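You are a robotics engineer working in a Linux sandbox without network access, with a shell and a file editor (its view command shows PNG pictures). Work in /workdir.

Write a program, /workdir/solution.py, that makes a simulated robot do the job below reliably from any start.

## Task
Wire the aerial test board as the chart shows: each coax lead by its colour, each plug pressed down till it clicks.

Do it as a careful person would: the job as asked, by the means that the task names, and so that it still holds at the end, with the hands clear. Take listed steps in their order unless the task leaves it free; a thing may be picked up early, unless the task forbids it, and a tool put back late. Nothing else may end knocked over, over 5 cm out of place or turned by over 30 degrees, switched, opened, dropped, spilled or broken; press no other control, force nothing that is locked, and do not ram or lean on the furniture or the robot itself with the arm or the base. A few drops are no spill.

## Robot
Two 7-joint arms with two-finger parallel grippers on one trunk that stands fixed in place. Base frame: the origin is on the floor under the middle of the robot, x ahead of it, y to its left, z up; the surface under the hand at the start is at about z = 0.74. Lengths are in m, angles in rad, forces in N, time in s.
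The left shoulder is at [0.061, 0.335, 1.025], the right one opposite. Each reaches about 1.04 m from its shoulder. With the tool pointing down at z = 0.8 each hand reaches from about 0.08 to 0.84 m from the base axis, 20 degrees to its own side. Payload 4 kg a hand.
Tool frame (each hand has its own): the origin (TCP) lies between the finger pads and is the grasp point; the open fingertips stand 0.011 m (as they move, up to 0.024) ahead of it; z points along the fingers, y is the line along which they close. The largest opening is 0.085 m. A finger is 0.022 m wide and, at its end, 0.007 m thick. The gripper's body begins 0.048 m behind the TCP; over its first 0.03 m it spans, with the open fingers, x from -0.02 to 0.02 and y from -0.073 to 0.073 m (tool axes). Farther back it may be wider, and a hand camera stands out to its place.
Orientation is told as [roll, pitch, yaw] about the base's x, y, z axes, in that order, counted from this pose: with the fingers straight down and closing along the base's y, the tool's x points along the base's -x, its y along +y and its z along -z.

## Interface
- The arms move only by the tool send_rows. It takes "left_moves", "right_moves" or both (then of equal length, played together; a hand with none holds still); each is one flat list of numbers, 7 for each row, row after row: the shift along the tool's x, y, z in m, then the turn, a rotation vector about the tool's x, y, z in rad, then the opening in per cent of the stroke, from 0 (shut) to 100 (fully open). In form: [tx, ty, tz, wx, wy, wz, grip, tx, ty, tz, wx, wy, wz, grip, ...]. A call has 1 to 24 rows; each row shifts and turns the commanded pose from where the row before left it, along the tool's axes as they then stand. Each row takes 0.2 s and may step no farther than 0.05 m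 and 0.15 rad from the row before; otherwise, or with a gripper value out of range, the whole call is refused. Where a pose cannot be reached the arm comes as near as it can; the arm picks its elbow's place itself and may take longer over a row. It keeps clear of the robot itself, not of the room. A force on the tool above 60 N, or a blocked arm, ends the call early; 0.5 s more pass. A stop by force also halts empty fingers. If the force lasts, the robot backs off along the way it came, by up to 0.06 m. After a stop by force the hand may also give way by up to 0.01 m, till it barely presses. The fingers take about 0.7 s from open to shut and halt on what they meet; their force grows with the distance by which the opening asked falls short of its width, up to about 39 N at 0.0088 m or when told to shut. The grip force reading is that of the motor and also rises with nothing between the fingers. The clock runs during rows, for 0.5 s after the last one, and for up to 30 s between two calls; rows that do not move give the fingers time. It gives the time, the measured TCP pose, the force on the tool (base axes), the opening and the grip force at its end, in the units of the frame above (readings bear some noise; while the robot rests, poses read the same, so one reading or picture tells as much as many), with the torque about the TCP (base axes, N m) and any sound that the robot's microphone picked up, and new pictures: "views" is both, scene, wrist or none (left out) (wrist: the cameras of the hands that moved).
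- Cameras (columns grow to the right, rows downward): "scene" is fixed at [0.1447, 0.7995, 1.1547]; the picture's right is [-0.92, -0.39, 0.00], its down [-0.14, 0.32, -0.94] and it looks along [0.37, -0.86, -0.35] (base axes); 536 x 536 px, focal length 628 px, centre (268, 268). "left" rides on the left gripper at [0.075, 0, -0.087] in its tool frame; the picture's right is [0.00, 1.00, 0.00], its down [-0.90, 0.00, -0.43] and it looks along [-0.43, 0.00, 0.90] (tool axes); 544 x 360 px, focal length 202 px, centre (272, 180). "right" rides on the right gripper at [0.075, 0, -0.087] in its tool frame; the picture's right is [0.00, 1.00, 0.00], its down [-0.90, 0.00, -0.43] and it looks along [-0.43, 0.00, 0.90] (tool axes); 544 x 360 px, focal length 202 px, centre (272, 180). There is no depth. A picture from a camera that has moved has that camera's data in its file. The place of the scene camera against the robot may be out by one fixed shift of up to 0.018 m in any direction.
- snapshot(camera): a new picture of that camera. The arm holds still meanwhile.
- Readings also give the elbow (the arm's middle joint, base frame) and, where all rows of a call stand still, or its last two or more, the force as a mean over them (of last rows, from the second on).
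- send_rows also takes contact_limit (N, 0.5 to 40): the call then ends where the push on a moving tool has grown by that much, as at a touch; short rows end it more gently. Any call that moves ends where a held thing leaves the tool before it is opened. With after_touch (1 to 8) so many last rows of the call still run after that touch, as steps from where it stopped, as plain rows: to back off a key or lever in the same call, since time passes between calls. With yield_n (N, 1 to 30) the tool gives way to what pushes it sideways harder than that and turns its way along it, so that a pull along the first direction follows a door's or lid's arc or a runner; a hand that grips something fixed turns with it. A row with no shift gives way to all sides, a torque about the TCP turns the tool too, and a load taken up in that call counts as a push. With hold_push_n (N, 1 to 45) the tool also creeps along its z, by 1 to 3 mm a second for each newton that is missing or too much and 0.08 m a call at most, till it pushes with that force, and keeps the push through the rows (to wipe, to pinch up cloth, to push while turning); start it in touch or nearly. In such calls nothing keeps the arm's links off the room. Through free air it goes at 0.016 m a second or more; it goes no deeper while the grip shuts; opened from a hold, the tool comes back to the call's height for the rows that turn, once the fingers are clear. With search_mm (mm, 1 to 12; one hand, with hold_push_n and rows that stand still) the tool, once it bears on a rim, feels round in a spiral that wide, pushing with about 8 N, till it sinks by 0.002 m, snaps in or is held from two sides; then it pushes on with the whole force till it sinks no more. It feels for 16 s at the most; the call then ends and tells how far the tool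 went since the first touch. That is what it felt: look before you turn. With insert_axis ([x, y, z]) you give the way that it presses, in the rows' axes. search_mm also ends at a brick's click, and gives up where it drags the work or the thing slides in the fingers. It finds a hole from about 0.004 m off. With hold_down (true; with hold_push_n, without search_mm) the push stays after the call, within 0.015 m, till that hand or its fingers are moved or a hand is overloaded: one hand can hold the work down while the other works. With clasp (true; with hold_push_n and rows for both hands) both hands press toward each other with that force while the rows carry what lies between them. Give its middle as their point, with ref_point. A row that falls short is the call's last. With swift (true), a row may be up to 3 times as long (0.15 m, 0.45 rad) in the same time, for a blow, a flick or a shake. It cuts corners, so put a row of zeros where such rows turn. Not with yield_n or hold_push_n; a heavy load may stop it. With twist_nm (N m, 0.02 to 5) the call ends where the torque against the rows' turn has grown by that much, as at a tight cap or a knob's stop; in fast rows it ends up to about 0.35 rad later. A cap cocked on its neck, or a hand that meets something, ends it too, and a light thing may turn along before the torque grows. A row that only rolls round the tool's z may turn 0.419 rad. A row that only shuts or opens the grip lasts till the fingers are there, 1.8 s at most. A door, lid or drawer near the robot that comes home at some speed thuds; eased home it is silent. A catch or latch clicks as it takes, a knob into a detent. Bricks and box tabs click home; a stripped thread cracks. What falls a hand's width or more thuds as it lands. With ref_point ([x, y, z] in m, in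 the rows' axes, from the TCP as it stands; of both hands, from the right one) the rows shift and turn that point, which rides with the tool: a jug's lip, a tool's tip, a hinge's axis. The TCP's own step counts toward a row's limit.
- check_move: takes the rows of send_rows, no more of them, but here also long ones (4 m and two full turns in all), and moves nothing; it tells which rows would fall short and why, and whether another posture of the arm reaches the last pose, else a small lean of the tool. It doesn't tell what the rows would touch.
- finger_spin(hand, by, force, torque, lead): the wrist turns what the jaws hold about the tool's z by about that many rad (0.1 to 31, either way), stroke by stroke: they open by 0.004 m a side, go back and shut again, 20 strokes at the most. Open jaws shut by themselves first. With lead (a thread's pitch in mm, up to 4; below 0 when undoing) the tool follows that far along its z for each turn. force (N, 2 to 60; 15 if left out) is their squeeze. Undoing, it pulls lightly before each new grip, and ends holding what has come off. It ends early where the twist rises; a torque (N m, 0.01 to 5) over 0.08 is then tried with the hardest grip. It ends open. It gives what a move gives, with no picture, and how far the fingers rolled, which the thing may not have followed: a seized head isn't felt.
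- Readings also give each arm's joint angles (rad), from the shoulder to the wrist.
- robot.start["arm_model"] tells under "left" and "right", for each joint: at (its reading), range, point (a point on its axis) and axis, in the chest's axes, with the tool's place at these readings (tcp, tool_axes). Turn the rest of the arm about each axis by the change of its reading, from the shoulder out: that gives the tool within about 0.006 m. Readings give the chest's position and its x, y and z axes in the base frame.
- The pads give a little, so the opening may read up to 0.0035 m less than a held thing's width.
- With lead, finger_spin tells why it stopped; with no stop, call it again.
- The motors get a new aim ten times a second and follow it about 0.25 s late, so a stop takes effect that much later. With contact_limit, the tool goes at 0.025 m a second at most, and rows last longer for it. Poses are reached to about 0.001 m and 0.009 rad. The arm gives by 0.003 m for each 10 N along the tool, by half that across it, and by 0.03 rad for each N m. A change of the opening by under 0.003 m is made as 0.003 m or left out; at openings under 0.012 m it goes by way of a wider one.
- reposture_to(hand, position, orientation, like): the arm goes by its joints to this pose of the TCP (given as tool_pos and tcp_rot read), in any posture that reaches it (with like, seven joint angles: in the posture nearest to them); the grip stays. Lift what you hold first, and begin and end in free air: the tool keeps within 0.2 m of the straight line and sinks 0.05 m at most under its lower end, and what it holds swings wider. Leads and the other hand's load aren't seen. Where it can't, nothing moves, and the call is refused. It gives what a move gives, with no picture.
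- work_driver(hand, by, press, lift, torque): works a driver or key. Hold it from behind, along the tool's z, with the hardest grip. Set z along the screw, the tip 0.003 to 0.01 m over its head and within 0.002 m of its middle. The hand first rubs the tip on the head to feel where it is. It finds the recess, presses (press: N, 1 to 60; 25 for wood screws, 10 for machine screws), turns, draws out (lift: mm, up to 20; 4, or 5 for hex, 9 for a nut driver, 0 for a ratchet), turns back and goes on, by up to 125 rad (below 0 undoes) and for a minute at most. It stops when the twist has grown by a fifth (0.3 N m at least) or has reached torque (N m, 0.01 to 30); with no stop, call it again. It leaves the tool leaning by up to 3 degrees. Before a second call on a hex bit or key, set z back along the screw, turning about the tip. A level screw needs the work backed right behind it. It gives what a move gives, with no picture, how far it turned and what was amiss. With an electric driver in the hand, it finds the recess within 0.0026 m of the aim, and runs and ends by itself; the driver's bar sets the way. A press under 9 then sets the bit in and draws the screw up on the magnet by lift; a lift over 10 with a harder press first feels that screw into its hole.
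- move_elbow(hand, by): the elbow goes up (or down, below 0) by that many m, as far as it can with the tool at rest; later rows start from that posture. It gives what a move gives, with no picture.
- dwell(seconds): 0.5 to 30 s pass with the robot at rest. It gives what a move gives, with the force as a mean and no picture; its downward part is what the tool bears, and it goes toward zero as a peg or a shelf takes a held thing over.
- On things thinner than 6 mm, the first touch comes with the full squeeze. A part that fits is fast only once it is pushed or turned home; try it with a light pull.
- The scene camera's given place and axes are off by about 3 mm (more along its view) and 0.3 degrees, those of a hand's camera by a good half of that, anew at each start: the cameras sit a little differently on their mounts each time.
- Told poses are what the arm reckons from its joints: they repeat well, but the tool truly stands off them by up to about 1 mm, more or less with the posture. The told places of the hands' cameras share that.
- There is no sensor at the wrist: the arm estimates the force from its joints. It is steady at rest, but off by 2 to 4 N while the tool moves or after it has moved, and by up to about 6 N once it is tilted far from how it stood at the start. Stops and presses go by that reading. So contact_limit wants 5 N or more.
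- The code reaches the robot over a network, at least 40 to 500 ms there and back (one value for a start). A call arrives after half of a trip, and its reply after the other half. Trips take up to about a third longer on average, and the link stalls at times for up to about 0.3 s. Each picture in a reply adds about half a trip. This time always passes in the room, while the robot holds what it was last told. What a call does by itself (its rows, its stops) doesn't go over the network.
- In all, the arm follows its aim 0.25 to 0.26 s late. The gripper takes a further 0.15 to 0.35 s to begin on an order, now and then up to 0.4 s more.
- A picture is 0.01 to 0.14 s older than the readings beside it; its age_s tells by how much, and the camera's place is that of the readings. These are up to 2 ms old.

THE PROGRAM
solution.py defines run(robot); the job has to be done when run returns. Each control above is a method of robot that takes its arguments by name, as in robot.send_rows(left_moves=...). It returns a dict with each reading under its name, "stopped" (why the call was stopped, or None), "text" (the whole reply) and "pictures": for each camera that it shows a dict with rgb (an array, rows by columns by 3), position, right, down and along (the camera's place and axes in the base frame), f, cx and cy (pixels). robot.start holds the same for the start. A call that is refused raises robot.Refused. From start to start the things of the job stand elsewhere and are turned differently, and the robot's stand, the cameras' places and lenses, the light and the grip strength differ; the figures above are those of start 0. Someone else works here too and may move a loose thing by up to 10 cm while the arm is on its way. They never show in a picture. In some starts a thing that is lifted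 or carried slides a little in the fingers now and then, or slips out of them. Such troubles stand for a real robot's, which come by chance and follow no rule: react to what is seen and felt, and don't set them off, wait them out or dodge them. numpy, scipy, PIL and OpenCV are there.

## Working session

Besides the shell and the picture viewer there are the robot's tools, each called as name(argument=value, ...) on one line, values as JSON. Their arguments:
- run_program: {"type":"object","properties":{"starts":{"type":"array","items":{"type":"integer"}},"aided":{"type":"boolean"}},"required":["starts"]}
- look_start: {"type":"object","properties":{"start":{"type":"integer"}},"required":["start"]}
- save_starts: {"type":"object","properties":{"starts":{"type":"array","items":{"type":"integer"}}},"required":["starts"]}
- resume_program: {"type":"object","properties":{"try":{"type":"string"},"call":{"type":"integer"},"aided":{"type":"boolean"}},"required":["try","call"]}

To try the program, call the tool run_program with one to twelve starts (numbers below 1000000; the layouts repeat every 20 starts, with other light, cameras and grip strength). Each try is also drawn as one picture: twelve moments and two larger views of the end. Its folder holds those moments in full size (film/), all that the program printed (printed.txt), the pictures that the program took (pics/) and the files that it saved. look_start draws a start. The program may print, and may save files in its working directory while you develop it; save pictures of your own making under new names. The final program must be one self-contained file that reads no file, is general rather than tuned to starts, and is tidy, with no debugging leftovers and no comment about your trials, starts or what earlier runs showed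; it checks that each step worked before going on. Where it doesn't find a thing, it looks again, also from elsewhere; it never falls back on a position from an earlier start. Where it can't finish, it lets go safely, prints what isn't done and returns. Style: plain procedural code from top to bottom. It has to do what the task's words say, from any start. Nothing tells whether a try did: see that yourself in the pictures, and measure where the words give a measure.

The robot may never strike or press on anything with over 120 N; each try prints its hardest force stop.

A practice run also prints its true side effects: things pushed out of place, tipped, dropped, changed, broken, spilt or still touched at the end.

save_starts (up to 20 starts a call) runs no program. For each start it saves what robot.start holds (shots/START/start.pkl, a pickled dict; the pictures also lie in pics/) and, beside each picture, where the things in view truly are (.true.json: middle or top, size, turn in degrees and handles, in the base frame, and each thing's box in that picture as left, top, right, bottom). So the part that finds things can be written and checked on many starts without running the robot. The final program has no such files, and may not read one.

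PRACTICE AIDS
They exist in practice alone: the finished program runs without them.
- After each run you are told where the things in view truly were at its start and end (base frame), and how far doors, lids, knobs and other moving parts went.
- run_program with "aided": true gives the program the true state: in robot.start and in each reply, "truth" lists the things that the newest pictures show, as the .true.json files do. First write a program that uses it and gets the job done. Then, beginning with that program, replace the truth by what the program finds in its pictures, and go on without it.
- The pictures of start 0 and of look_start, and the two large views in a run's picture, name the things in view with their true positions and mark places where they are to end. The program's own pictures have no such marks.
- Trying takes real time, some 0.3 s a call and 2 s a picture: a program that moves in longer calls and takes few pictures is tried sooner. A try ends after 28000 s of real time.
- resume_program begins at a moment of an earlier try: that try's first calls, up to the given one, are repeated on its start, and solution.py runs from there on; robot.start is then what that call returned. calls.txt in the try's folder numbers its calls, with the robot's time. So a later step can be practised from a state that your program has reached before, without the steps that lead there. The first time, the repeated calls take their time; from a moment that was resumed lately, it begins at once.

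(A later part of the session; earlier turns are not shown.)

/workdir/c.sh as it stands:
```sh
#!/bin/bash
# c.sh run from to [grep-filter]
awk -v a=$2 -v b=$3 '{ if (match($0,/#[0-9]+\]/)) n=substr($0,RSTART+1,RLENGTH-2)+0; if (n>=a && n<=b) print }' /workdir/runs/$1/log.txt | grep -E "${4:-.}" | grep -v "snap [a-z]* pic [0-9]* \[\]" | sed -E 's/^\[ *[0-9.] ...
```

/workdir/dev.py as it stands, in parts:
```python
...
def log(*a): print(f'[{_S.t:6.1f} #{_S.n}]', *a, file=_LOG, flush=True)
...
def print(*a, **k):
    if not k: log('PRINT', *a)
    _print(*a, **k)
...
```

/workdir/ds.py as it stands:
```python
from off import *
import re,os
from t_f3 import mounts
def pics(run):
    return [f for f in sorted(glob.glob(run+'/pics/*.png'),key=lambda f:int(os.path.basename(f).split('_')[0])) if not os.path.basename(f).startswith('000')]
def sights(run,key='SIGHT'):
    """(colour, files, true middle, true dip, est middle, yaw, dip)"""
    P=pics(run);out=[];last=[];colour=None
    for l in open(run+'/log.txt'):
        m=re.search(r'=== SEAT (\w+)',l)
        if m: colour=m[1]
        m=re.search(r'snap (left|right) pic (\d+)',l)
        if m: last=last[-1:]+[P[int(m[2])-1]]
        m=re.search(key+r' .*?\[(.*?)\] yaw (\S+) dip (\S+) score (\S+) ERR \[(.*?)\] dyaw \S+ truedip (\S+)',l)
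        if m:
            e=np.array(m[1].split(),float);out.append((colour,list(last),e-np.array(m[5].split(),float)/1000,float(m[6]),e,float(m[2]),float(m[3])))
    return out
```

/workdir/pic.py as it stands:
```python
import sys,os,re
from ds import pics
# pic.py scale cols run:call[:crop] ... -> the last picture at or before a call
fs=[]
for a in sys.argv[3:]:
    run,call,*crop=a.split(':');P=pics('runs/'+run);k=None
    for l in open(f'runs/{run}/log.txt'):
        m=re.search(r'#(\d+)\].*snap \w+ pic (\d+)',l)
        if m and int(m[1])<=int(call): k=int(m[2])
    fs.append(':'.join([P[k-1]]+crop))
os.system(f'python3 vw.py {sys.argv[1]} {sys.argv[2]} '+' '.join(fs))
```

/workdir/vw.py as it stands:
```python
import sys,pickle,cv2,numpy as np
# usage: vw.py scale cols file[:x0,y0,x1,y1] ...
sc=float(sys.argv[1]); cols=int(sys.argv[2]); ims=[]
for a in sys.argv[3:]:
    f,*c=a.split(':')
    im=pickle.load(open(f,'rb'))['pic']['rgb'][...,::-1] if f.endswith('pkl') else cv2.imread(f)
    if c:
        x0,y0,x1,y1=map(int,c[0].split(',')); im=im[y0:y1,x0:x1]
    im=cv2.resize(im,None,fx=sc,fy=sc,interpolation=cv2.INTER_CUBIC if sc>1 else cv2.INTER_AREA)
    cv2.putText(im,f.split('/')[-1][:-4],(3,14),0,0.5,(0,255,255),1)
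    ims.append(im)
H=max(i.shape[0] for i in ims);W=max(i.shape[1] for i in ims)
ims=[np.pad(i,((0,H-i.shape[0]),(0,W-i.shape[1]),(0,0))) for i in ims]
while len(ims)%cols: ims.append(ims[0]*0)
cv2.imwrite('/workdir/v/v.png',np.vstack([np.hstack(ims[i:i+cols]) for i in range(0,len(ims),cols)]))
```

```bash
cd /workdir && cat > t_tilt2.py <<'E'
import re,glob,numpy as np,sys,pickle
A=lambda s:np.array(s.split(),float)
W=lambda a:(a+180)%360-180
rows=[]
for f in sorted(glob.glob('runs/0[345]*/log.txt')):
    txt=open(f).read()
    for blk in re.split(r'(?=\[ *[\d.]+ #\d+\] === SEAT)',txt)[1:]:
        s=re.search(r'SIGHT \[(.*?)\] yaw (\S+) dip (\S+) score (\S+) ERR \[(.*?)\] dyaw \S+ truedip (\S+)',blk)
        I=re.findall(r'#(\d+)\] INHAND off \[(.*?)\] dip (\S+) want (\S+)',blk)
        o=re.search(r'OTHER \[(.*?)\] rel \[(.*?)\]',blk)
        p=re.search(r'PLAN (\w)\w+ (.*?) tilt (\S+) cost (\S+) lean (\S+) gyaw (\S+) yaw (\S+) gap (\S+) land (None|\[.*?\])',blk)
        if s and I and p and o and p[9]=='None' and float(I[0][3])<85:
            i=I[0];rel=A(o[2])
            ok='PRESSED' in blk and 'UNCLICKED' not in blk
            rows.append((f.split('/')[1],int(i[0]),float(s[3]),float(s[6]),float(i[2])-float(i[3]),*A(i[1])[[0,2]],float(p[5]),np.hypot(*rel[:2]),np.degrees(np.arctan2(rel[1],rel[0])),float(p[8]),ok,float(I[-1][2])))
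print(len(rows))
X=np.array([r[2:] for r in rows],float)
print('name call dip true tilt ox oz lean r bearing gap ok last')
for r in sorted(rows,key=lambda r:r[4]):
    if abs(r[4])>=7: print(r[0],r[1],*np.round(np.array(r[2:],float),3))
for name,k,edges in (('dip',0,(-5,5,12,17,22,30,45,90)),('lean',5,(30,35,40,50)),('r',6,(0,.11,.13,.15,.17,.3))):
    for lo,hi in zip(edges,edges[1:]):
        Q=X[(X[:,k]>=lo)&(X[:,k]<hi)]
        if len(Q): print(name,lo,hi,len(Q),'tilt pct',np.percentile(Q[:,2],[5,25,50,75,95]).round(),'ox',np.percentile(Q[:,3],[5,50,95]).round(1),'ok %.2f'%Q[:,9].mean())
b=np.abs(X[:,7])
for lo,hi in ((0,15),(15,30),(30,45),(45,60),(60,180)):
    Q=X[(b>=lo)&(b<hi)];print('bear',lo,hi,len(Q),np.percentile(Q[:,2],[5,25,50,75,95]).round(),'ok %.2f'%Q[:,9].mean())
E
python t_tilt2.py
```

```text
257
name call dip true tilt ox oz lean r bearing gap ok last
036_start60 81 39.0 42.0 -36.0 -9.5 -0.2 45.0 0.132 -6.163 0.032 0.0 54.0
057_start300 75 11.0 12.0 -24.0 -5.5 -2.8 45.0 0.186 7.281 0.032 0.0 61.0
057_start300 397 16.0 18.0 -15.0 -6.4 1.1 45.0 0.153 49.025 0.023 0.0 61.0
032_start34 354 62.0 56.0 -12.0 -1.8 2.0 31.0 0.124 76.388 0.032 0.0 78.0
033_start53 436 -0.0 0.0 -10.0 -1.1 -2.7 38.0 0.158 -1.844 0.032 1.0 79.0
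033_start42 228 34.0 36.0 -8.0 -1.7 -0.6 38.0 0.195 -30.102 0.023 1.0 81.0
037_start75 197 32.0 36.0 -8.0 -4.8 3.3 45.0 0.086 -6.179 0.032 0.0 58.0
033_start53 565 -0.0 0.0 -7.0 12.2 8.1 38.0 0.125 48.286 0.032 0.0 -7.0
036_start62 869 12.0 19.0 7.0 0.3 -1.7 38.0 0.127 -121.382 0.032 1.0 83.0
037_start65 461 18.0 25.0 7.0 0.9 -1.4 45.0 0.126 -55.262 0.032 1.0 87.0
036_start73 441 18.0 23.0 8.0 -1.0 -2.4 38.0 0.155 -48.379 0.023 1.0 82.0
037_start78 290 27.0 35.0 8.0 1.4 -0.8 45.0 0.171 64.274 0.023 1.0 86.0
036_start58 254 17.0 18.0 9.0 -5.2 -7.3 38.0 0.128 66.954 0.032 0.0 83.0
036_start58 321 16.0 18.0 9.0 -5.8 -6.4 38.0 0.128 67.6 0.032 1.0 85.0
036_start67 89 15.0 18.0 10.0 -2.5 -3.7 45.0 0.135 64.267 0.023 0.0 77.0
036_start57 84 18.0 18.0 12.0 1.7 -4.1 45.0 0.134 62.419 0.032 1.0 79.0
036_start58 91 16.0 18.0 12.0 5.6 -1.5 45.0 0.134 66.998 0.032 0.0 78.0
036_start59 85 17.0 18.0 12.0 2.6 -2.4 45.0 0.117 68.836 0.032 1.0 78.0
036_start73 86 17.0 18.0 12.0 2.1 -3.8 45.0 0.166 43.581 0.032 0.0 79.0
036_start61 83 17.0 19.0 13.0 2.0 -1.5 45.0 0.122 62.616 0.023 0.0 77.0
036_start71 87 17.0 18.0 13.0 1.2 -1.1 45.0 0.132 56.791 0.023 0.0 75.0
036_start71 163 16.0 18.0 13.0 0.7 -2.1 38.0 0.134 63.071 0.023 0.0 63.0
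036_start72 85 23.0 26.0 13.0 1.2 -4.2 45.0 0.132 61.632 0.032 0.0 78.0
036_start57 187 30.0 32.0 14.0 -17.2 -13.7 45.0 0.142 42.342 0.032 0.0 32.0
036_start67 394 12.0 18.0 14.0 0.8 -1.4 31.0 0.14 -51.774 0.023 0.0 76.0
dip -5 5 11 tilt pct [-8. -4. -2.  0.  4.] ox [-2.  -1.   8.1] ok 0.73
dip 5 12 8 tilt pct [-18.  -4.   1.   2.   5.] ox [-4.1 -0.6  0.4] ok 0.88
dip 12 17 54 tilt pct [ 1.  2.  3.  5. 11.] ox [-3.  -0.2  1.7] ok 0.87
dip 17 22 48 tilt pct [ 0.  1.  2.  3. 12.] ox [-2.1 -0.6  2.1] ok 0.92
dip 22 30 58 tilt pct [0. 2. 3. 4. 5.] ox [-1.7 -0.6  0.6] ok 0.98
dip 30 45 66 tilt pct [-2.  1.  2.  4.  6.] ox [-2.6 -1.2  0.4] ok 0.95
dip 45 90 12 tilt pct [-8. -2. -0.  1.  4.] ox [-1.8 -0.4  0.9] ok 0.92
lean 30 35 16 tilt pct [-7.  0.  1.  5.  8.] ox [-2.3 -1.   0.8] ok 0.88
lean 35 40 93 tilt pct [-3.  2.  3.  4.  6.] ox [-2.2 -0.6  1. ] ok 0.95
lean 40 50 148 tilt pct [-2.  1.  2.  4. 11.] ox [-2.4 -0.7  1.7] ok 0.91
r 0 0.11 31 tilt pct [-2.  0.  1.  4.  6.] ox [-2.6 -0.2  3.4] ok 0.87
r 0.11 0.13 65 tilt pct [-3.  2.  3.  4.  9.] ox [-2.1 -0.6  1.5] ok 0.94
r 0.13 0.15 86 tilt pct [ 0.  2.  3.  4. 13.] ox [-2.2 -0.8  1.2] ok 0.90
r 0.15 0.17 42 tilt pct [-4.  0.  2.  4.  5.] ox [-2.3 -1.   0.6] ok 0.95
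r 0.17 0.3 33 tilt pct [-7.  1.  2.  3.  5.] ox [-2.4 -0.7  1.2] ok 0.97
bear 0 15 13 [-29.  -8.  -2.   1.   3.] ok 0.77
bear 15 30 15 [-2.  1.  2.  3.  5.] ok 1.00
bear 30 45 50 [-1.  1.  3.  4.  6.] ok 0.96
bear 45 60 107 [-1.  1.  3.  4.  5.] ok 0.94
bear 60 180 72 [-1.  2.  3.  4. 12.] ok 0.88
```

```bash
cd /workdir && W=170 ./c.sh 057_start300 902 948 | grep -v "repo" | head -40; python pic.py 1.3 2 057_start300:911 057_start300:913 057_start300:917 057_start300:919
```

```text
#902 l [0.3859, -0.0864, 0.9122] [ 0. -52. 0.] F [1.3, -0.1, -1.0] gap 0.0853 
#902 === SEAT purple real 1309
#912 FOUND purple [ 0.5406 -0.2538 0.7597] yaw -122 dip 9 score 0.76 ERR [ 1.6 2.2 -0.3] dyaw -175 truedip 0
#916 FOUND purple [ 0.5392 -0.255 0.7585] yaw -126 dip 2 score 0.86 ERR [ 0.2 1. -1.5] dyaw -179 truedip 0
#916 FOUND purple [ 0.5118 -0.2594 0.7612] yaw -120 dip -16 score 0.84 ERR [-0.2 0.6 -0.8] dyaw -161 truedip -15
#916 PLAN NONE
#916 PLAN right None tilt 0 cost 2.4 lean 8 gyaw 54 yaw 0 gap 0.032 land [ 0.5497 -0.4547] plug [ 0.5392 -0.255 0.7585] sense 0 bend 90 top 
#918 r [0.504, -0.235, 0.857] [0 7. 54.] F [-1.5, -1.1, 1.9] gap 0.0853 
#920 r [0.5683, -0.2818, 0.8565] [ 0. 7. 54.] F [-1.9, -0.8, 0.1] gap 0.0853 
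#921 SIGHT [ 0.5389 -0.2549 0.7587] yaw -126 dip 3 score 0.87 ERR [-0.1 1.1 -1.3] dyaw -179 truedip 0
#922 r [0.5348, -0.2599, 0.8471] [ 0. 5. 54.] F [-0.5, -0.5, -0.3] gap 0.0325 
#923 r [0.536, -0.2586, 0.7969] [ 0. 5. 54.] F [-0.2, -0.7, 1.2] gap 0.0325 
#924 r [0.5366, -0.2588, 0.79] [ 0. 5. 54.] F [-0.8, 0.3, 2.2] gap 0.0325 STOP
#924 MAKEROOM
#925 r [0.5366, -0.2585, 0.7901] [ 0. 5. 54.] F [-0.6, 0.4, 1.8] gap 0.0325 
#926 r [0.5383, -0.2552, 0.8342] [ 0. 5. 54.] F [-0.3, -1.4, 0.0] gap 0.0325 
#927 r [0.5398, -0.2527, 0.9339] [0 5. 54.] F [-0.8, -0.3, -0.5] gap 0.0325 
#928 r [0.5396, -0.2528, 0.9341] [0 5. 54.] F [-1.1, 1.1, 1.4] gap 0.0853 
#928 PRINT purple lead: something was in the fingers' way
#928 === SEAT purple real 1332
#932 FOUND purple [ 0.5391 -0.2551 0.7595] yaw -126 dip 1 score 0.86 ERR [ 0.1 0.9 -0.5] dyaw -179 truedip 0
#932 FOUND purple [ 0.5116 -0.259 0.7623] yaw -121 dip -16 score 0.83 ERR [-0.4 0. 0.3] dyaw -160 truedip -16
#932 PLAN NONE
#932 PLAN right None tilt 0 cost 2.4 lean 8 gyaw 54 yaw -0 gap 0.032 land [ 0.5497 -0.4547] plug [ 0.5391 -0.2551 0.7595] sense 0 bend 90 top 
#934 r [0.5048, -0.2342, 0.8582] [ 0. 7. 54.] F [-1.4, -0.6, 0.5] gap 0.0853 
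#936 r [0.5694, -0.2818, 0.8581] [ 0. 7. 54.] F [-0.8, -0.7, -0.4] gap 0.0853 
#937 SIGHT [ 0.539 -0.2548 0.7583] yaw -126 dip 3 score 0.87 ERR [0 1.2 -1.7] dyaw -179 truedip 0
#938 r [0.5356, -0.2596, 0.8464] [0 5. 53.] F [0.3, 0.0, -0.8] gap 0.032 
#939 r [0.5361, -0.2583, 0.7962] [ 0. 5. 53.] F [-0.5, -0.8, 0.8] gap 0.032 
#940 r [0.5367, -0.2592, 0.7898] [ 0. 5. 53.] F [-1.9, -0.9, 3.0] gap 0.032 STOP
#940 MAKEROOM
#941 r [0.5363, -0.2581, 0.79] [ 0. 5. 53.] F [-1.5, -1.6, 4.2] gap 0.032 
#942 r [0.5392, -0.2544, 0.8347] [0 5. 53.] F [-0.2, 1.3, -0.2] gap 0.032 
#943 r [0.5413, -0.2521, 0.9345] [0 5. 53.] F [-0.9, 0.6, 0.4] gap 0.032 
#944 r [0.5407, -0.2523, 0.9342] [0 5. 53.] F [-0.4, 0.3, 0.2] gap 0.0848 
#944 PRINT purple lead: something was in the fingers' way
#944 === SEAT purple real 1347
#948 FOUND purple [ 0.5392 -0.2551 0.7582] yaw -126 dip 1 score 0.86 ERR [ 0.2 0.9 -1.8] dyaw -179 truedip 0
#948 FOUND purple [ 0.5112 -0.2587 0.7614] yaw -122 dip -15 score 0.83 ERR [ 0.2 0.3 -0.6] dyaw -161 truedip -15
#948 PRINT purple lead: it was not found
```

View /workdir/v/v.png

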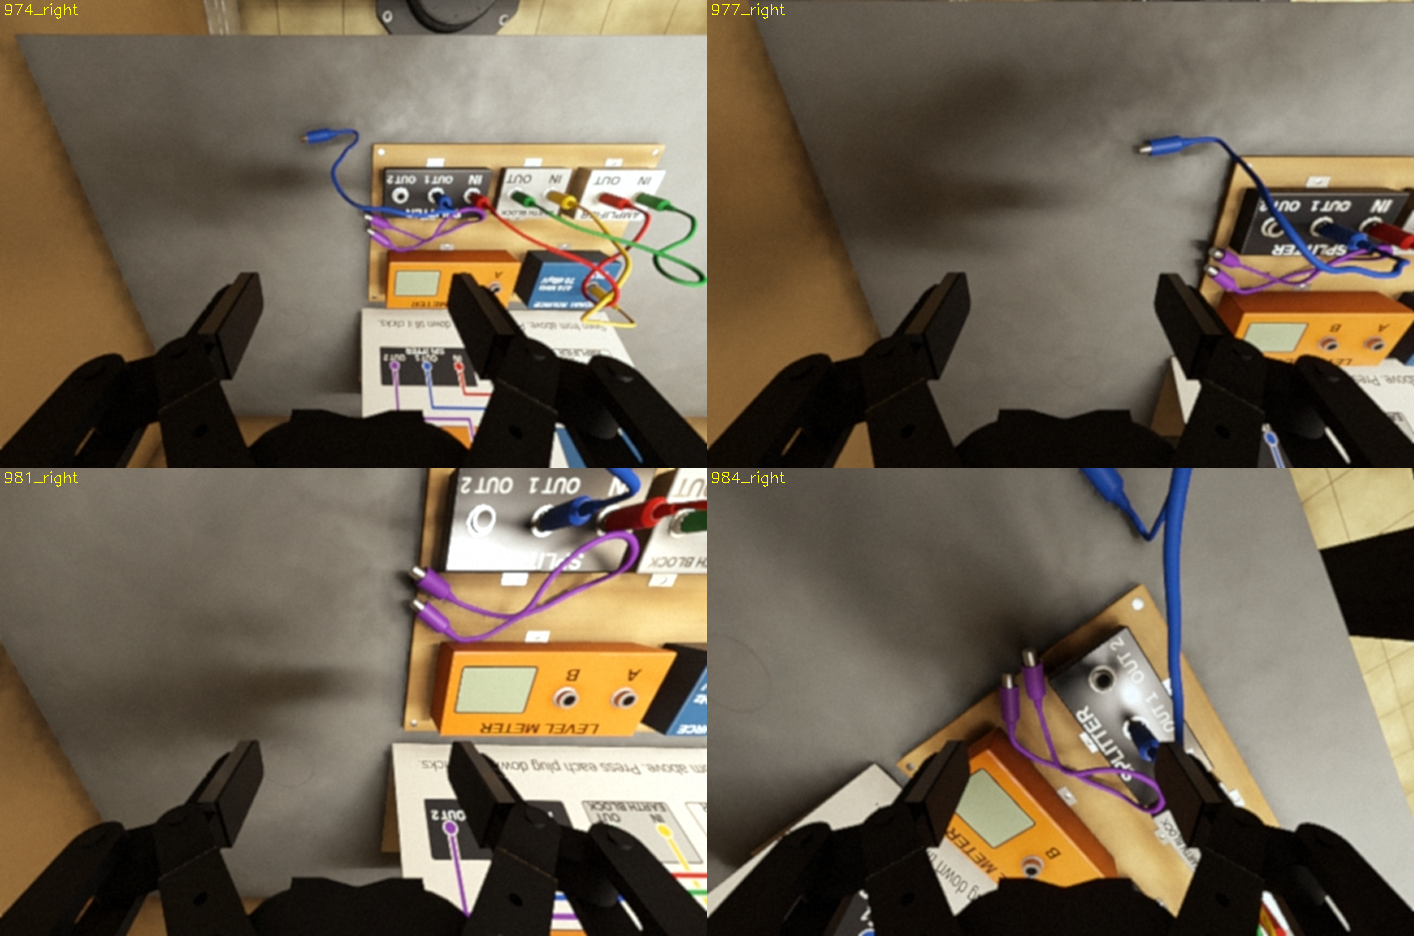

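```bash
cd /workdir && wc -l src/*.py && cat src/a_head.py && cat build.sh rs.sh dev.py x1.py
```

```text
  187 src/a_head.py
  359 src/b_see.py
  362 src/c_arm.py
  841 src/d_job.py
 1749 total
"""Wire the aerial test board as its chart shows.

The hand cameras find the board, the chart and the plugs.  A plug that lies flat is taken
with the hand leaning over its cord, so that a quarter turn of the wrist stands it upright.
The first plug of a lead goes in while the second is laid on a free part of the table, from
where it is fetched in turn.  A plug counts as home only when its click has been heard.

Lengths are in m and angles in rad.  A pose is a pair: position, matrix of the tool's axes.
A stance is a pose without roll, as an array: x, y, z, pitch, yaw.  A posture is seven joint
angles.  A stand is where a thing stands on the table: x, y, yaw.  The job holds all that is
known so far (see new_job).  A step that does not work raises RuntimeError, and the lead is
then looked for and tried afresh.
"""
from itertools import product
from types import SimpleNamespace

import cv2
import numpy as np
from scipy.optimize import least_squares, linear_sum_assignment
from scipy.spatial.distance import cdist
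from scipy.spatial.transform import Rotation

HANDS = ("left", "right")
AHEAD, LEFT, UP = np.eye(3)
TABLE, CEILING = 0.74, 1.6
WORK_MIDDLE, WORK_REACH = (0.45, 0.0, 0.0), (0.2, 0.3, 0.4)  # the range of stands in which the board is looked for

# The board in its own frame: u runs back from the front row of sockets, v to the left of its
# middle, and heights count from the table.
SOCKETS = {
    "amplifier IN": (0.0, 0.149, 0.044), "amplifier OUT": (0.0, 0.103, 0.044),
    "earth block IN": (0.0, 0.045, 0.036), "earth block OUT": (0.0, -0.001, 0.036),
    "splitter IN": (0.0, -0.0575, 0.040), "splitter OUT 1": (0.0, -0.1035, 0.040),
    "splitter OUT 2": (0.0, -0.1495, 0.040), "source OUT": (0.13, 0.130, 0.058),
    "meter A": (0.13, -0.0075, 0.058), "meter B": (0.13, -0.0575, 0.058),
}
BOXES = {  # u from, u to, v from, v to, height
    "plate": (-0.06, 0.19, -0.185, 0.185, 0.012), "source": (0.09, 0.17, 0.05, 0.16, 0.050),
    "meter": (0.09, 0.17, -0.159, 0.02, 0.050), "amplifier": (-0.032, 0.032, 0.082, 0.17, 0.036),
    "earth block": (-0.032, 0.032, -0.017, 0.062, 0.028), "splitter": (-0.032, 0.032, -0.17, -0.037, 0.032),
}
BOARD_PATCHES = (  # colour, u from, u to, v from, v to, height
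    ("orange", 0.093, 0.167, -0.085, 0.017, 0.05), ("orange", 0.093, 0.099, -0.156, -0.09, 0.05),
    ("azure", 0.093, 0.167, 0.053, 0.157, 0.05), ("wood", 0.05, 0.075, -0.18, 0.18, 0.012),
    ("wood", -0.057, -0.045, -0.18, 0.18, 0.012), ("plain", -0.09, -0.066, -0.18, 0.18, 0.0),
    ("plain", -0.028, 0.028, -0.165, -0.04, 0.032), ("plain", -0.028, 0.028, 0.085, 0.165, 0.036),
)
# The bench that the board is screwed to, in the board's frame.
FRONT_EDGE, BACK_WALL, RIGHT_WALL, LEFT_EDGE = -0.171, 0.5, -0.585, 0.65
BENCH_SPOTS = ((0, 0.35), (0, -0.33), (-0.08, 0), (0.1, 0), (0.15, 0.4), (0.15, -0.35), (-0.15, 0.3), (-0.15, -0.3))

# The chart: s runs up the leaning sheet and w to the left of its middle.
CHART_LEAN, CHART_LENGTH, CHART_HALF_WIDTH = np.radians(30), 0.308, 0.212
CHART_PATCHES = (  # colour, s from, s to, w from, w to
    ("orange", 0.173, 0.232, -0.169, 0.018), ("azure", 0.173, 0.232, 0.058, 0.171),
    ("plain", 0.24, 0.265, -0.2, 0.2), ("plain", 0.045, 0.062, -0.2, 0.2),
    ("plain", 0.17, 0.235, 0.025, 0.051), ("plain", 0.17, 0.235, 0.178, 0.205),
    ("plain", 0.17, 0.235, -0.205, -0.176), ("plain", 0.164, 0.166, -0.17, 0.13),
)

# A plug, measured back from its tip, as (from, to, radius): the metal pin, then the coloured parts.
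PLUG_PARTS = ((0, 0.010, 0.0047), (0.010, 0.037, 0.0075), (0.037, 0.0395, 0.0058), (0.0395, 0.044, 0.0043),
              (0.044, 0.049, 0.0034), (0.049, 0.056, 0.0025))
PLUG_RADIUS, PLUG_MIDDLE, PIN_LENGTH = 0.0075, 0.024, 0.010
SHOULDER = 0.016  # behind the plug's middle
MOST_SWELL = 1.5  # the pixels by which a camera's blur may fatten a plug
NECK_HEIGHT, CATCH = 0.037, 0.005  # over its socket and over its seat, for a plug that stands in it unclicked

# Gripping.
GRIP_BACK, GRIP_DEPTH = 0.029, 0.0063  # the pads' lowest corner: behind the tip and under the axis
LEANS = np.radians([45, 38, 31])  # of the hand, from square to the plug toward its cord
SLIGHT_LEANS = np.radians([20, 8, -4])  # these serve only to move a plug to a better place
HOVER = 0.08  # how far before its grip the hand takes a close look at a plug
CORD_GAP = 0.025  # the fingers' opening round a cord
STEEP = np.radians(55)  # a plug that dips more than this is gripped from any side

# Carrying.  The second plug of a lead hangs from the first, and is set down on the way.
YAWS, BEARINGS = np.radians(np.arange(-135, 136, 15)), np.radians(np.arange(0, 360, 6))
HANG_HEIGHT, HANG_AHEAD, HANG_ASIDE = 0.30, 0.09, 0.045  # its tip: under the hand, ahead and toward the cord's bend
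LANDING_RADIUS = 0.245  # how far from the first socket it is set down
LAYING = ((0, 0.28), (0.01, 0.18), (0.11, 0.06), (0.18, 0.022))  # a hand with a cord: ahead of and over the place
RESTS = ((0.105, 0.75), (0.135, 0.95), (0.17, 0.5))  # how near to that socket the cord may draw it, and how twisted

# Pressing, in the hand's direction.
PUSH_OFFSETS = (-0.002, 0.0015, -0.0055)  # ahead
SWAYS = ((-0.004, 0), (0.005, 0), (0.004, 0.002), (-0.005, 0.002), (-0.004, -0.002), (0.005, -0.002))  # ahead, aside

# Colours.
TABLE_TINT = (1.065, 1.015, 0.92)  # red, green and blue of the grey table, before a camera's own cast
HUES = {"red": (-15, 17), "yellow": (41, 70), "green": (95, 165), "blue": (217, 248), "purple": (258, 330)}

# What the open fingers hide in a hand's picture: the outline's left half, in pixels.
FINGER_OUTLINE = ((0, 360), (0, 325), (60, 270), (118, 255), (148, 228), (164, 202), (209, 202),
                  (208, 248), (192, 288), (205, 303), (272, 303), (272, 360))

# The hand behind its pads, as balls in the tool frame: x, y, z, radius.
HAND_BALLS = np.array([(x, side * y, z, radius) for x, y, z, radius in (
    (0, 0.026, -0.024, 0.017), (0, 0.038, -0.046, 0.02), (0, 0.05, -0.068, 0.022), (0, 0, -0.085, 0.04),
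    (0, 0, -0.125, 0.04), (0.085, 0, -0.1, 0.023), (-0.04, 0.015, -0.103, 0.024), (0.063, 0.027, -0.161, 0.029),
    (0, 0, -0.18, 0.05), (0, 0, -0.24, 0.05), (0, 0, -0.31, 0.055)) for side in ((1, -1) if y else (1,))])
FINGER_CORNER, CAMERA = np.array([-0.011, 0.0, 0.0238]), np.array([0.075, 0.0, -0.087])
STROKE = 0.085
TRUNK_BALLS = np.array([(-0.03, 0, z, 0.05) for z in np.arange(0.78, 1.6, 0.08)]
                       + [(0.06, y, z, 0.055) for y in (0.33, -0.33) for z in np.arange(0.78, 1.04, 0.06)])
REST = {"left": np.array([0.28, 0.40, 1.17, 0, 0]), "right": np.array([0.28, -0.36, 1.17, 0, 0])}


# ---------------------------------------------------------------- geometry

def unit(vector):
    return vector / np.linalg.norm(vector, axis=-1, keepdims=True)


def heading(angle):
    return np.array([np.cos(angle), np.sin(angle), 0.0])


def bearing(vector):
    return np.arctan2(vector[1], vector[0])


def wrap(angle):
    return (angle + np.pi) % (2 * np.pi) - np.pi


def distance_to(places, points):
    """The least distance, seen from above, between some places and some points."""
    return cdist(np.atleast_2d(places)[:, :2], points[:, :2]).min(initial=1.0)


def turned(axis, angle):
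    """Rotation matrices about a unit axis, for one angle or an array of them."""
    return Rotation.from_rotvec(np.multiply.outer(angle, axis)).as_matrix()


def turn_between(axes, other):
    """The rotation vector, in the first set of axes, that leads to the second."""
    return Rotation.from_matrix(axes.T @ other).as_rotvec()


def tool_axes(roll, pitch, yaw):
    return Rotation.from_euler("xyz", [roll, pitch, yaw]).as_matrix() @ np.diag([-1.0, 1.0, -1.0])


def tool_angles(axes):
    return Rotation.from_matrix(axes @ np.diag([-1.0, 1.0, -1.0])).as_euler("xyz")


def to_base(stand, points):
    """Points of a thing that stands on the table at (x, y, yaw), in the base frame."""
    return np.asarray(points) @ turned(UP, stand[2]).T + [stand[0], stand[1], TABLE]


def from_base(stand, points):
    return (np.asarray(points) - [stand[0], stand[1], TABLE]) @ turned(UP, stand[2])


def on_sheet(s, w):
    """A point of the chart's sheet in the chart's frame."""
    return np.stack([s * np.sin(CHART_LEAN), w, s * np.cos(CHART_LEAN)], -1)


def socket_top(job, name):
    return to_base(job.board, SOCKETS[name])


def seated_middle(job, name):
    return socket_top(job, name) + (PLUG_MIDDLE - PIN_LENGTH) * UP


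def pose_of(stance):
    return stance[:3], tool_axes(0, *stance[3:])


def shifted(stance, shift):
    return stance + np.r_[shift, 0, 0]


def route(corners, step=0.03):
    """Stances at even steps along the straight ways from corner to corner."""
    stances = [corners[0]]
    for start, end in zip(corners, corners[1:]):
        length = max(np.linalg.norm(end[:3] - start[:3]), 0.2 * np.linalg.norm(end[3:] - start[3:]))
        stances += list(np.linspace(start, end, 2 + int(length / step))[1:])
    return np.array(stances)


#!/bin/bash
# build.sh [dev files...] -> solution.py
cd /workdir; cat src/a_head.py src/b_see.py src/c_arm.py src/d_job.py > core.py; cat core.py "$@" > solution.py; python3 -c "import ast;ast.parse(open('/workdir/solution.py').read())"
#!/bin/bash
# rs.sh : build a resume experiment that picks the state file by the robot's time, stops after one plug is seated
cd /workdir; cat x1.py > x2.py; cat >> x2.py <<EOT
RESUME='/workdir/runs/$1/state_$2.pkl'
EOT
[ -n "$3" ] && cat >> x2.py <<EOT
def _stop(*a):
    _S.done = getattr(_S, 'done', 0) + 1
    if _S.done >= $3: raise SystemExit
_wrapf('press_home', after=_stop)
EOT
./build.sh dev.py x2.py


# ================================================================ DEV HOOKS
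import time as _time, pickle as _pickle, traceback as _tb
np.set_printoptions(precision=4, suppress=True, linewidth=200)
_LOG = open('log.txt', 'w')
_S = SimpleNamespace(t=0, n=0, pic=0, job=None, plan=None, truth=[], t0=_time.time(), colour=None)
WATCH = False
def log(*a): print(f'[{_S.t:6.1f} #{_S.n}]', *a, file=_LOG, flush=True)
def _tp(colour):
    return [(np.array(t['centre']), t['yaw'] - 90, 90 - t['tilt']) for t in _S.truth if t['name'] == colour + ' coax plug']
def _fmt(p): return f'{p.middle} yaw {np.degrees(np.arctan2(p.axis[1], p.axis[0])):.0f} dip {-np.degrees(np.arcsin(p.axis[2])):.0f} score {p.score:.2f}'
def _err(p, colour):
    T = _tp(colour)
    if not T: return ''
    c, y, d = min(T, key=lambda t: np.linalg.norm(t[0] - p.middle))
    return f' ERR {np.round((p.middle - c) * 1000, 1)} dyaw {np.degrees(wrap(np.arctan2(p.axis[1], p.axis[0]) - np.radians(y))):.0f} truedip {d}'
class _Proxy:
    def __init__(s, robot): s._r = robot; s.start = robot.start; s.Refused = robot.Refused
    def __getattr__(s, name):
        def call(**k):
            try: r = getattr(s._r, name)(**k)
            except s.Refused as e: log('REFUSED', name, e, np.round(k.get('position', 0), 3), np.round(k.get('like', 0), 2)); raise
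            _S.n += 1; _S.t = r.get('time_s', _S.t)
            if r.get('pictures'):
                _S.truth = r.get('truth', []); _S.pic += 1
            extra = [l for l in r['text'].split('\n') if l and not l.startswith(('left_', 'right_', 'chest', 'time_s')) and 'joints allow' not in l]
            h = k.get('hand') or ('left' if 'left_moves' in k else 'right')
            if name == 'snapshot': log('   snap', k['camera'], 'pic', _S.pic, [l for l in extra if 'heard' in l])
            else:
                dq = np.abs(np.array(r[h + '_joint angles']) - k['like']).max() if 'like' in k else 0
                log('  ', name[:4], h[0], r[h + '_tool_pos'], np.degrees(r[h + '_tcp_rot']).round(), 'F', r[h + '_ft_force'], 'gap', r[h + '_finger_gap'], 'G', r[h + '_grasp_force'], f'dq{dq:.2f}' if dq > .2 else '', ' | '.join(extra)[:400], 'Q', np.round(r[h + '_joint angles'], 2))
            return r
        return call
def _wrapf(name, before=None, after=None):
    f = globals()[name]
    def g(*a, **k):
        if before: before(*a, **k)
        r = f(*a, **k)
        if after: after(r, *a, **k)
        return r
    globals()[name] = g
def _inhand(job, hand, cam):
    cam and listen(job, job.robot.snapshot(camera=cam)); p, R = measured_pose(job, hand); plan = _S.plan
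    st = grasp_stance(plan.plug, plan.lean, plan.side); want = (plan.plug.middle - st[:3]) @ pose_of(st)[1]
    for c, y, d in _tp(_S.colour):
        if np.linalg.norm(c - p) < 0.04: log('INHAND off', np.round(((c - p) @ R - want) * 1000, 1), 'dip', d, 'want %.0f' % np.degrees(plan.lean - tool_angles(R)[1]))
        else: log('OTHER', c, 'rel', (c - p) @ turned(UP, tool_angles(R)[2]), 'yaw', y, 'dip', d)
def _a_board(r, job): _S.job = job; log('BOARD', job.board, job.mounts)
_wrapf('find_board', after=_a_board)
_wrapf('fit_board', after=lambda r, *a: log('fit_board', r[0], r[2]))
_wrapf('match_chart', after=lambda r, *a: log('match_chart', r, [t for t in _S.truth if 'chart' in t['name']]))
_wrapf('find_plugs', after=lambda r, job, v, c: [log('FOUND' if len(v) > 1 else 'ONEVIEW', c, _fmt(p) + _err(p, c)) for p in r] or log('FOUND none' if len(v) > 1 else 'ONEVIEW none', c, _tp(c)))
def _b_seat(job, colour, *a):
    _S.colour = colour; _pickle.dump(({k: v for k, v in vars(job).items() if k != 'robot'}, _S.n), open(f'state_{_S.n}.pkl', 'wb')); log('=== SEAT', colour, 'real %.0f' % (_time.time() - _S.t0))
_wrapf('advance_lead', before=_b_seat)
def _a_plan(p, job, *a):
    _S.plan = p
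    if not p: return log('PLAN NONE')
    log('PLAN', p.hand, p.socket, 'tilt', p.tilt, 'cost %.1f lean %.0f gyaw %.0f yaw %.0f gap %.3f' % (p.cost, *np.degrees([p.lean, p.side, p.goal[4]]), p.gap), 'land', p.landing if p.landing is None else p.landing[:2], 'plug', p.plug.middle, 'sense', p.sense, 'bend %.0f' % np.degrees(wrap(p.bend)), 'top', socket_top(job, p.socket)[:2] if p.socket else '')
_wrapf('choose_plan', after=_a_plan)
_wrapf('seat_again', before=lambda job, c, n, *a: log('AGAIN', c, n))
_wrapf('sight_plug', after=lambda r, job, c, plan: log('SIGHT', _fmt(plan.plug) + _err(plan.plug, c)))
def _a_pick(r, job, plan):
    if WATCH: _inhand(job, plan.hand, plan.hand)
_wrapf('pick_up', after=_a_pick)
def _a_swing(r, job, hand, *a):
    if WATCH > 1 and holds_plug(job, hand): _inhand(job, hand, 'scene')
_wrapf('swing', after=_a_swing)
def _a_slide(r, job, c, plan): log('SLIDE %.1f' % (r * 1000)); _inhand(job, plan.hand, None)
_wrapf('slide_in_hand', after=_a_slide)
_wrapf('plug_shift', after=lambda r, v, c, m, a: log('shift', _S.colour, m, np.round(r, 4)))
_wrapf('lean_down', before=lambda *a, **k: 'search_mm' in k and log('FEEL_', k))
_wrapf('push_by_neck', before=lambda *a: log('ROCK_', a[2]))
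_wrapf('press_again', before=lambda job, c, n, *a: log('REPRESS', n))
_wrapf('height_in_socket', after=lambda r, job, h, c, n: log('HEIGHT', r, 'true', [np.round(p[0] - seated_middle(job, n), 4) for p in _tp(c) if np.linalg.norm(p[0] - seated_middle(job, n)) < .03]))
_wrapf('press_home', after=lambda r, job, c, plan: log('PRESSED off', np.round((measured_pose(job, plan.hand)[0] - plan.goal[:3]) * 1000 + [0, 0, 10], 1), 'UNCLICKED' if plan.socket not in job.home else ''))
_wrapf('apparent_heights', after=lambda r, job: log('CHECKED', len(r), {k: round(float(v) * 1000, 1) for k, v in r.items() if v > .0015}))
_wrapf('cord_plan', after=lambda r, *a: log('CORDPLAN', r[0], r[2][0], r[2][-1]))
_wrapf('make_room', before=lambda *a: log('MAKEROOM'))
_print = print
def print(*a, **k):
    if not k: log('PRINT', *a)
    _print(*a, **k)
_run = run
RESUME = None
def _resume(robot):
    state, _S.n = _pickle.load(open(RESUME, 'rb')); job = SimpleNamespace(robot=robot, **state); _S.job = job
    job.home = getattr(job, 'home', None) or job.seated - set(getattr(job, 'raised', ())); job.casts = getattr(job, 'casts', None) or {h: TABLE_TINT for h in HANDS}; job.doubted = []; job.pops = job.clicks - len(job.home); job.bends = {k: v for k, v in job.bends.items() if k in HUES}; wire_board(job); [rest(job, h) for h in HANDS]; print('left', [unwired(job, c) for c in job.wiring])
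def run(robot):
    try: (_resume if RESUME else _run)(_Proxy(robot))
    except Exception: log(_tb.format_exc()); raise
    finally: log('END real %.0f' % (_time.time() - _S.t0))
WATCH = 1
_S.bad = 0
MAXBAD = 16
def _count(*a):
    _S.bad += 1
    if _S.bad > MAXBAD: log('GIVE UP'); raise SystemExit
_wrapf('seat_again', before=_count)
_p2 = print
def print(*a, **k):
    _p2(*a, **k)
    if not k: _count()
```

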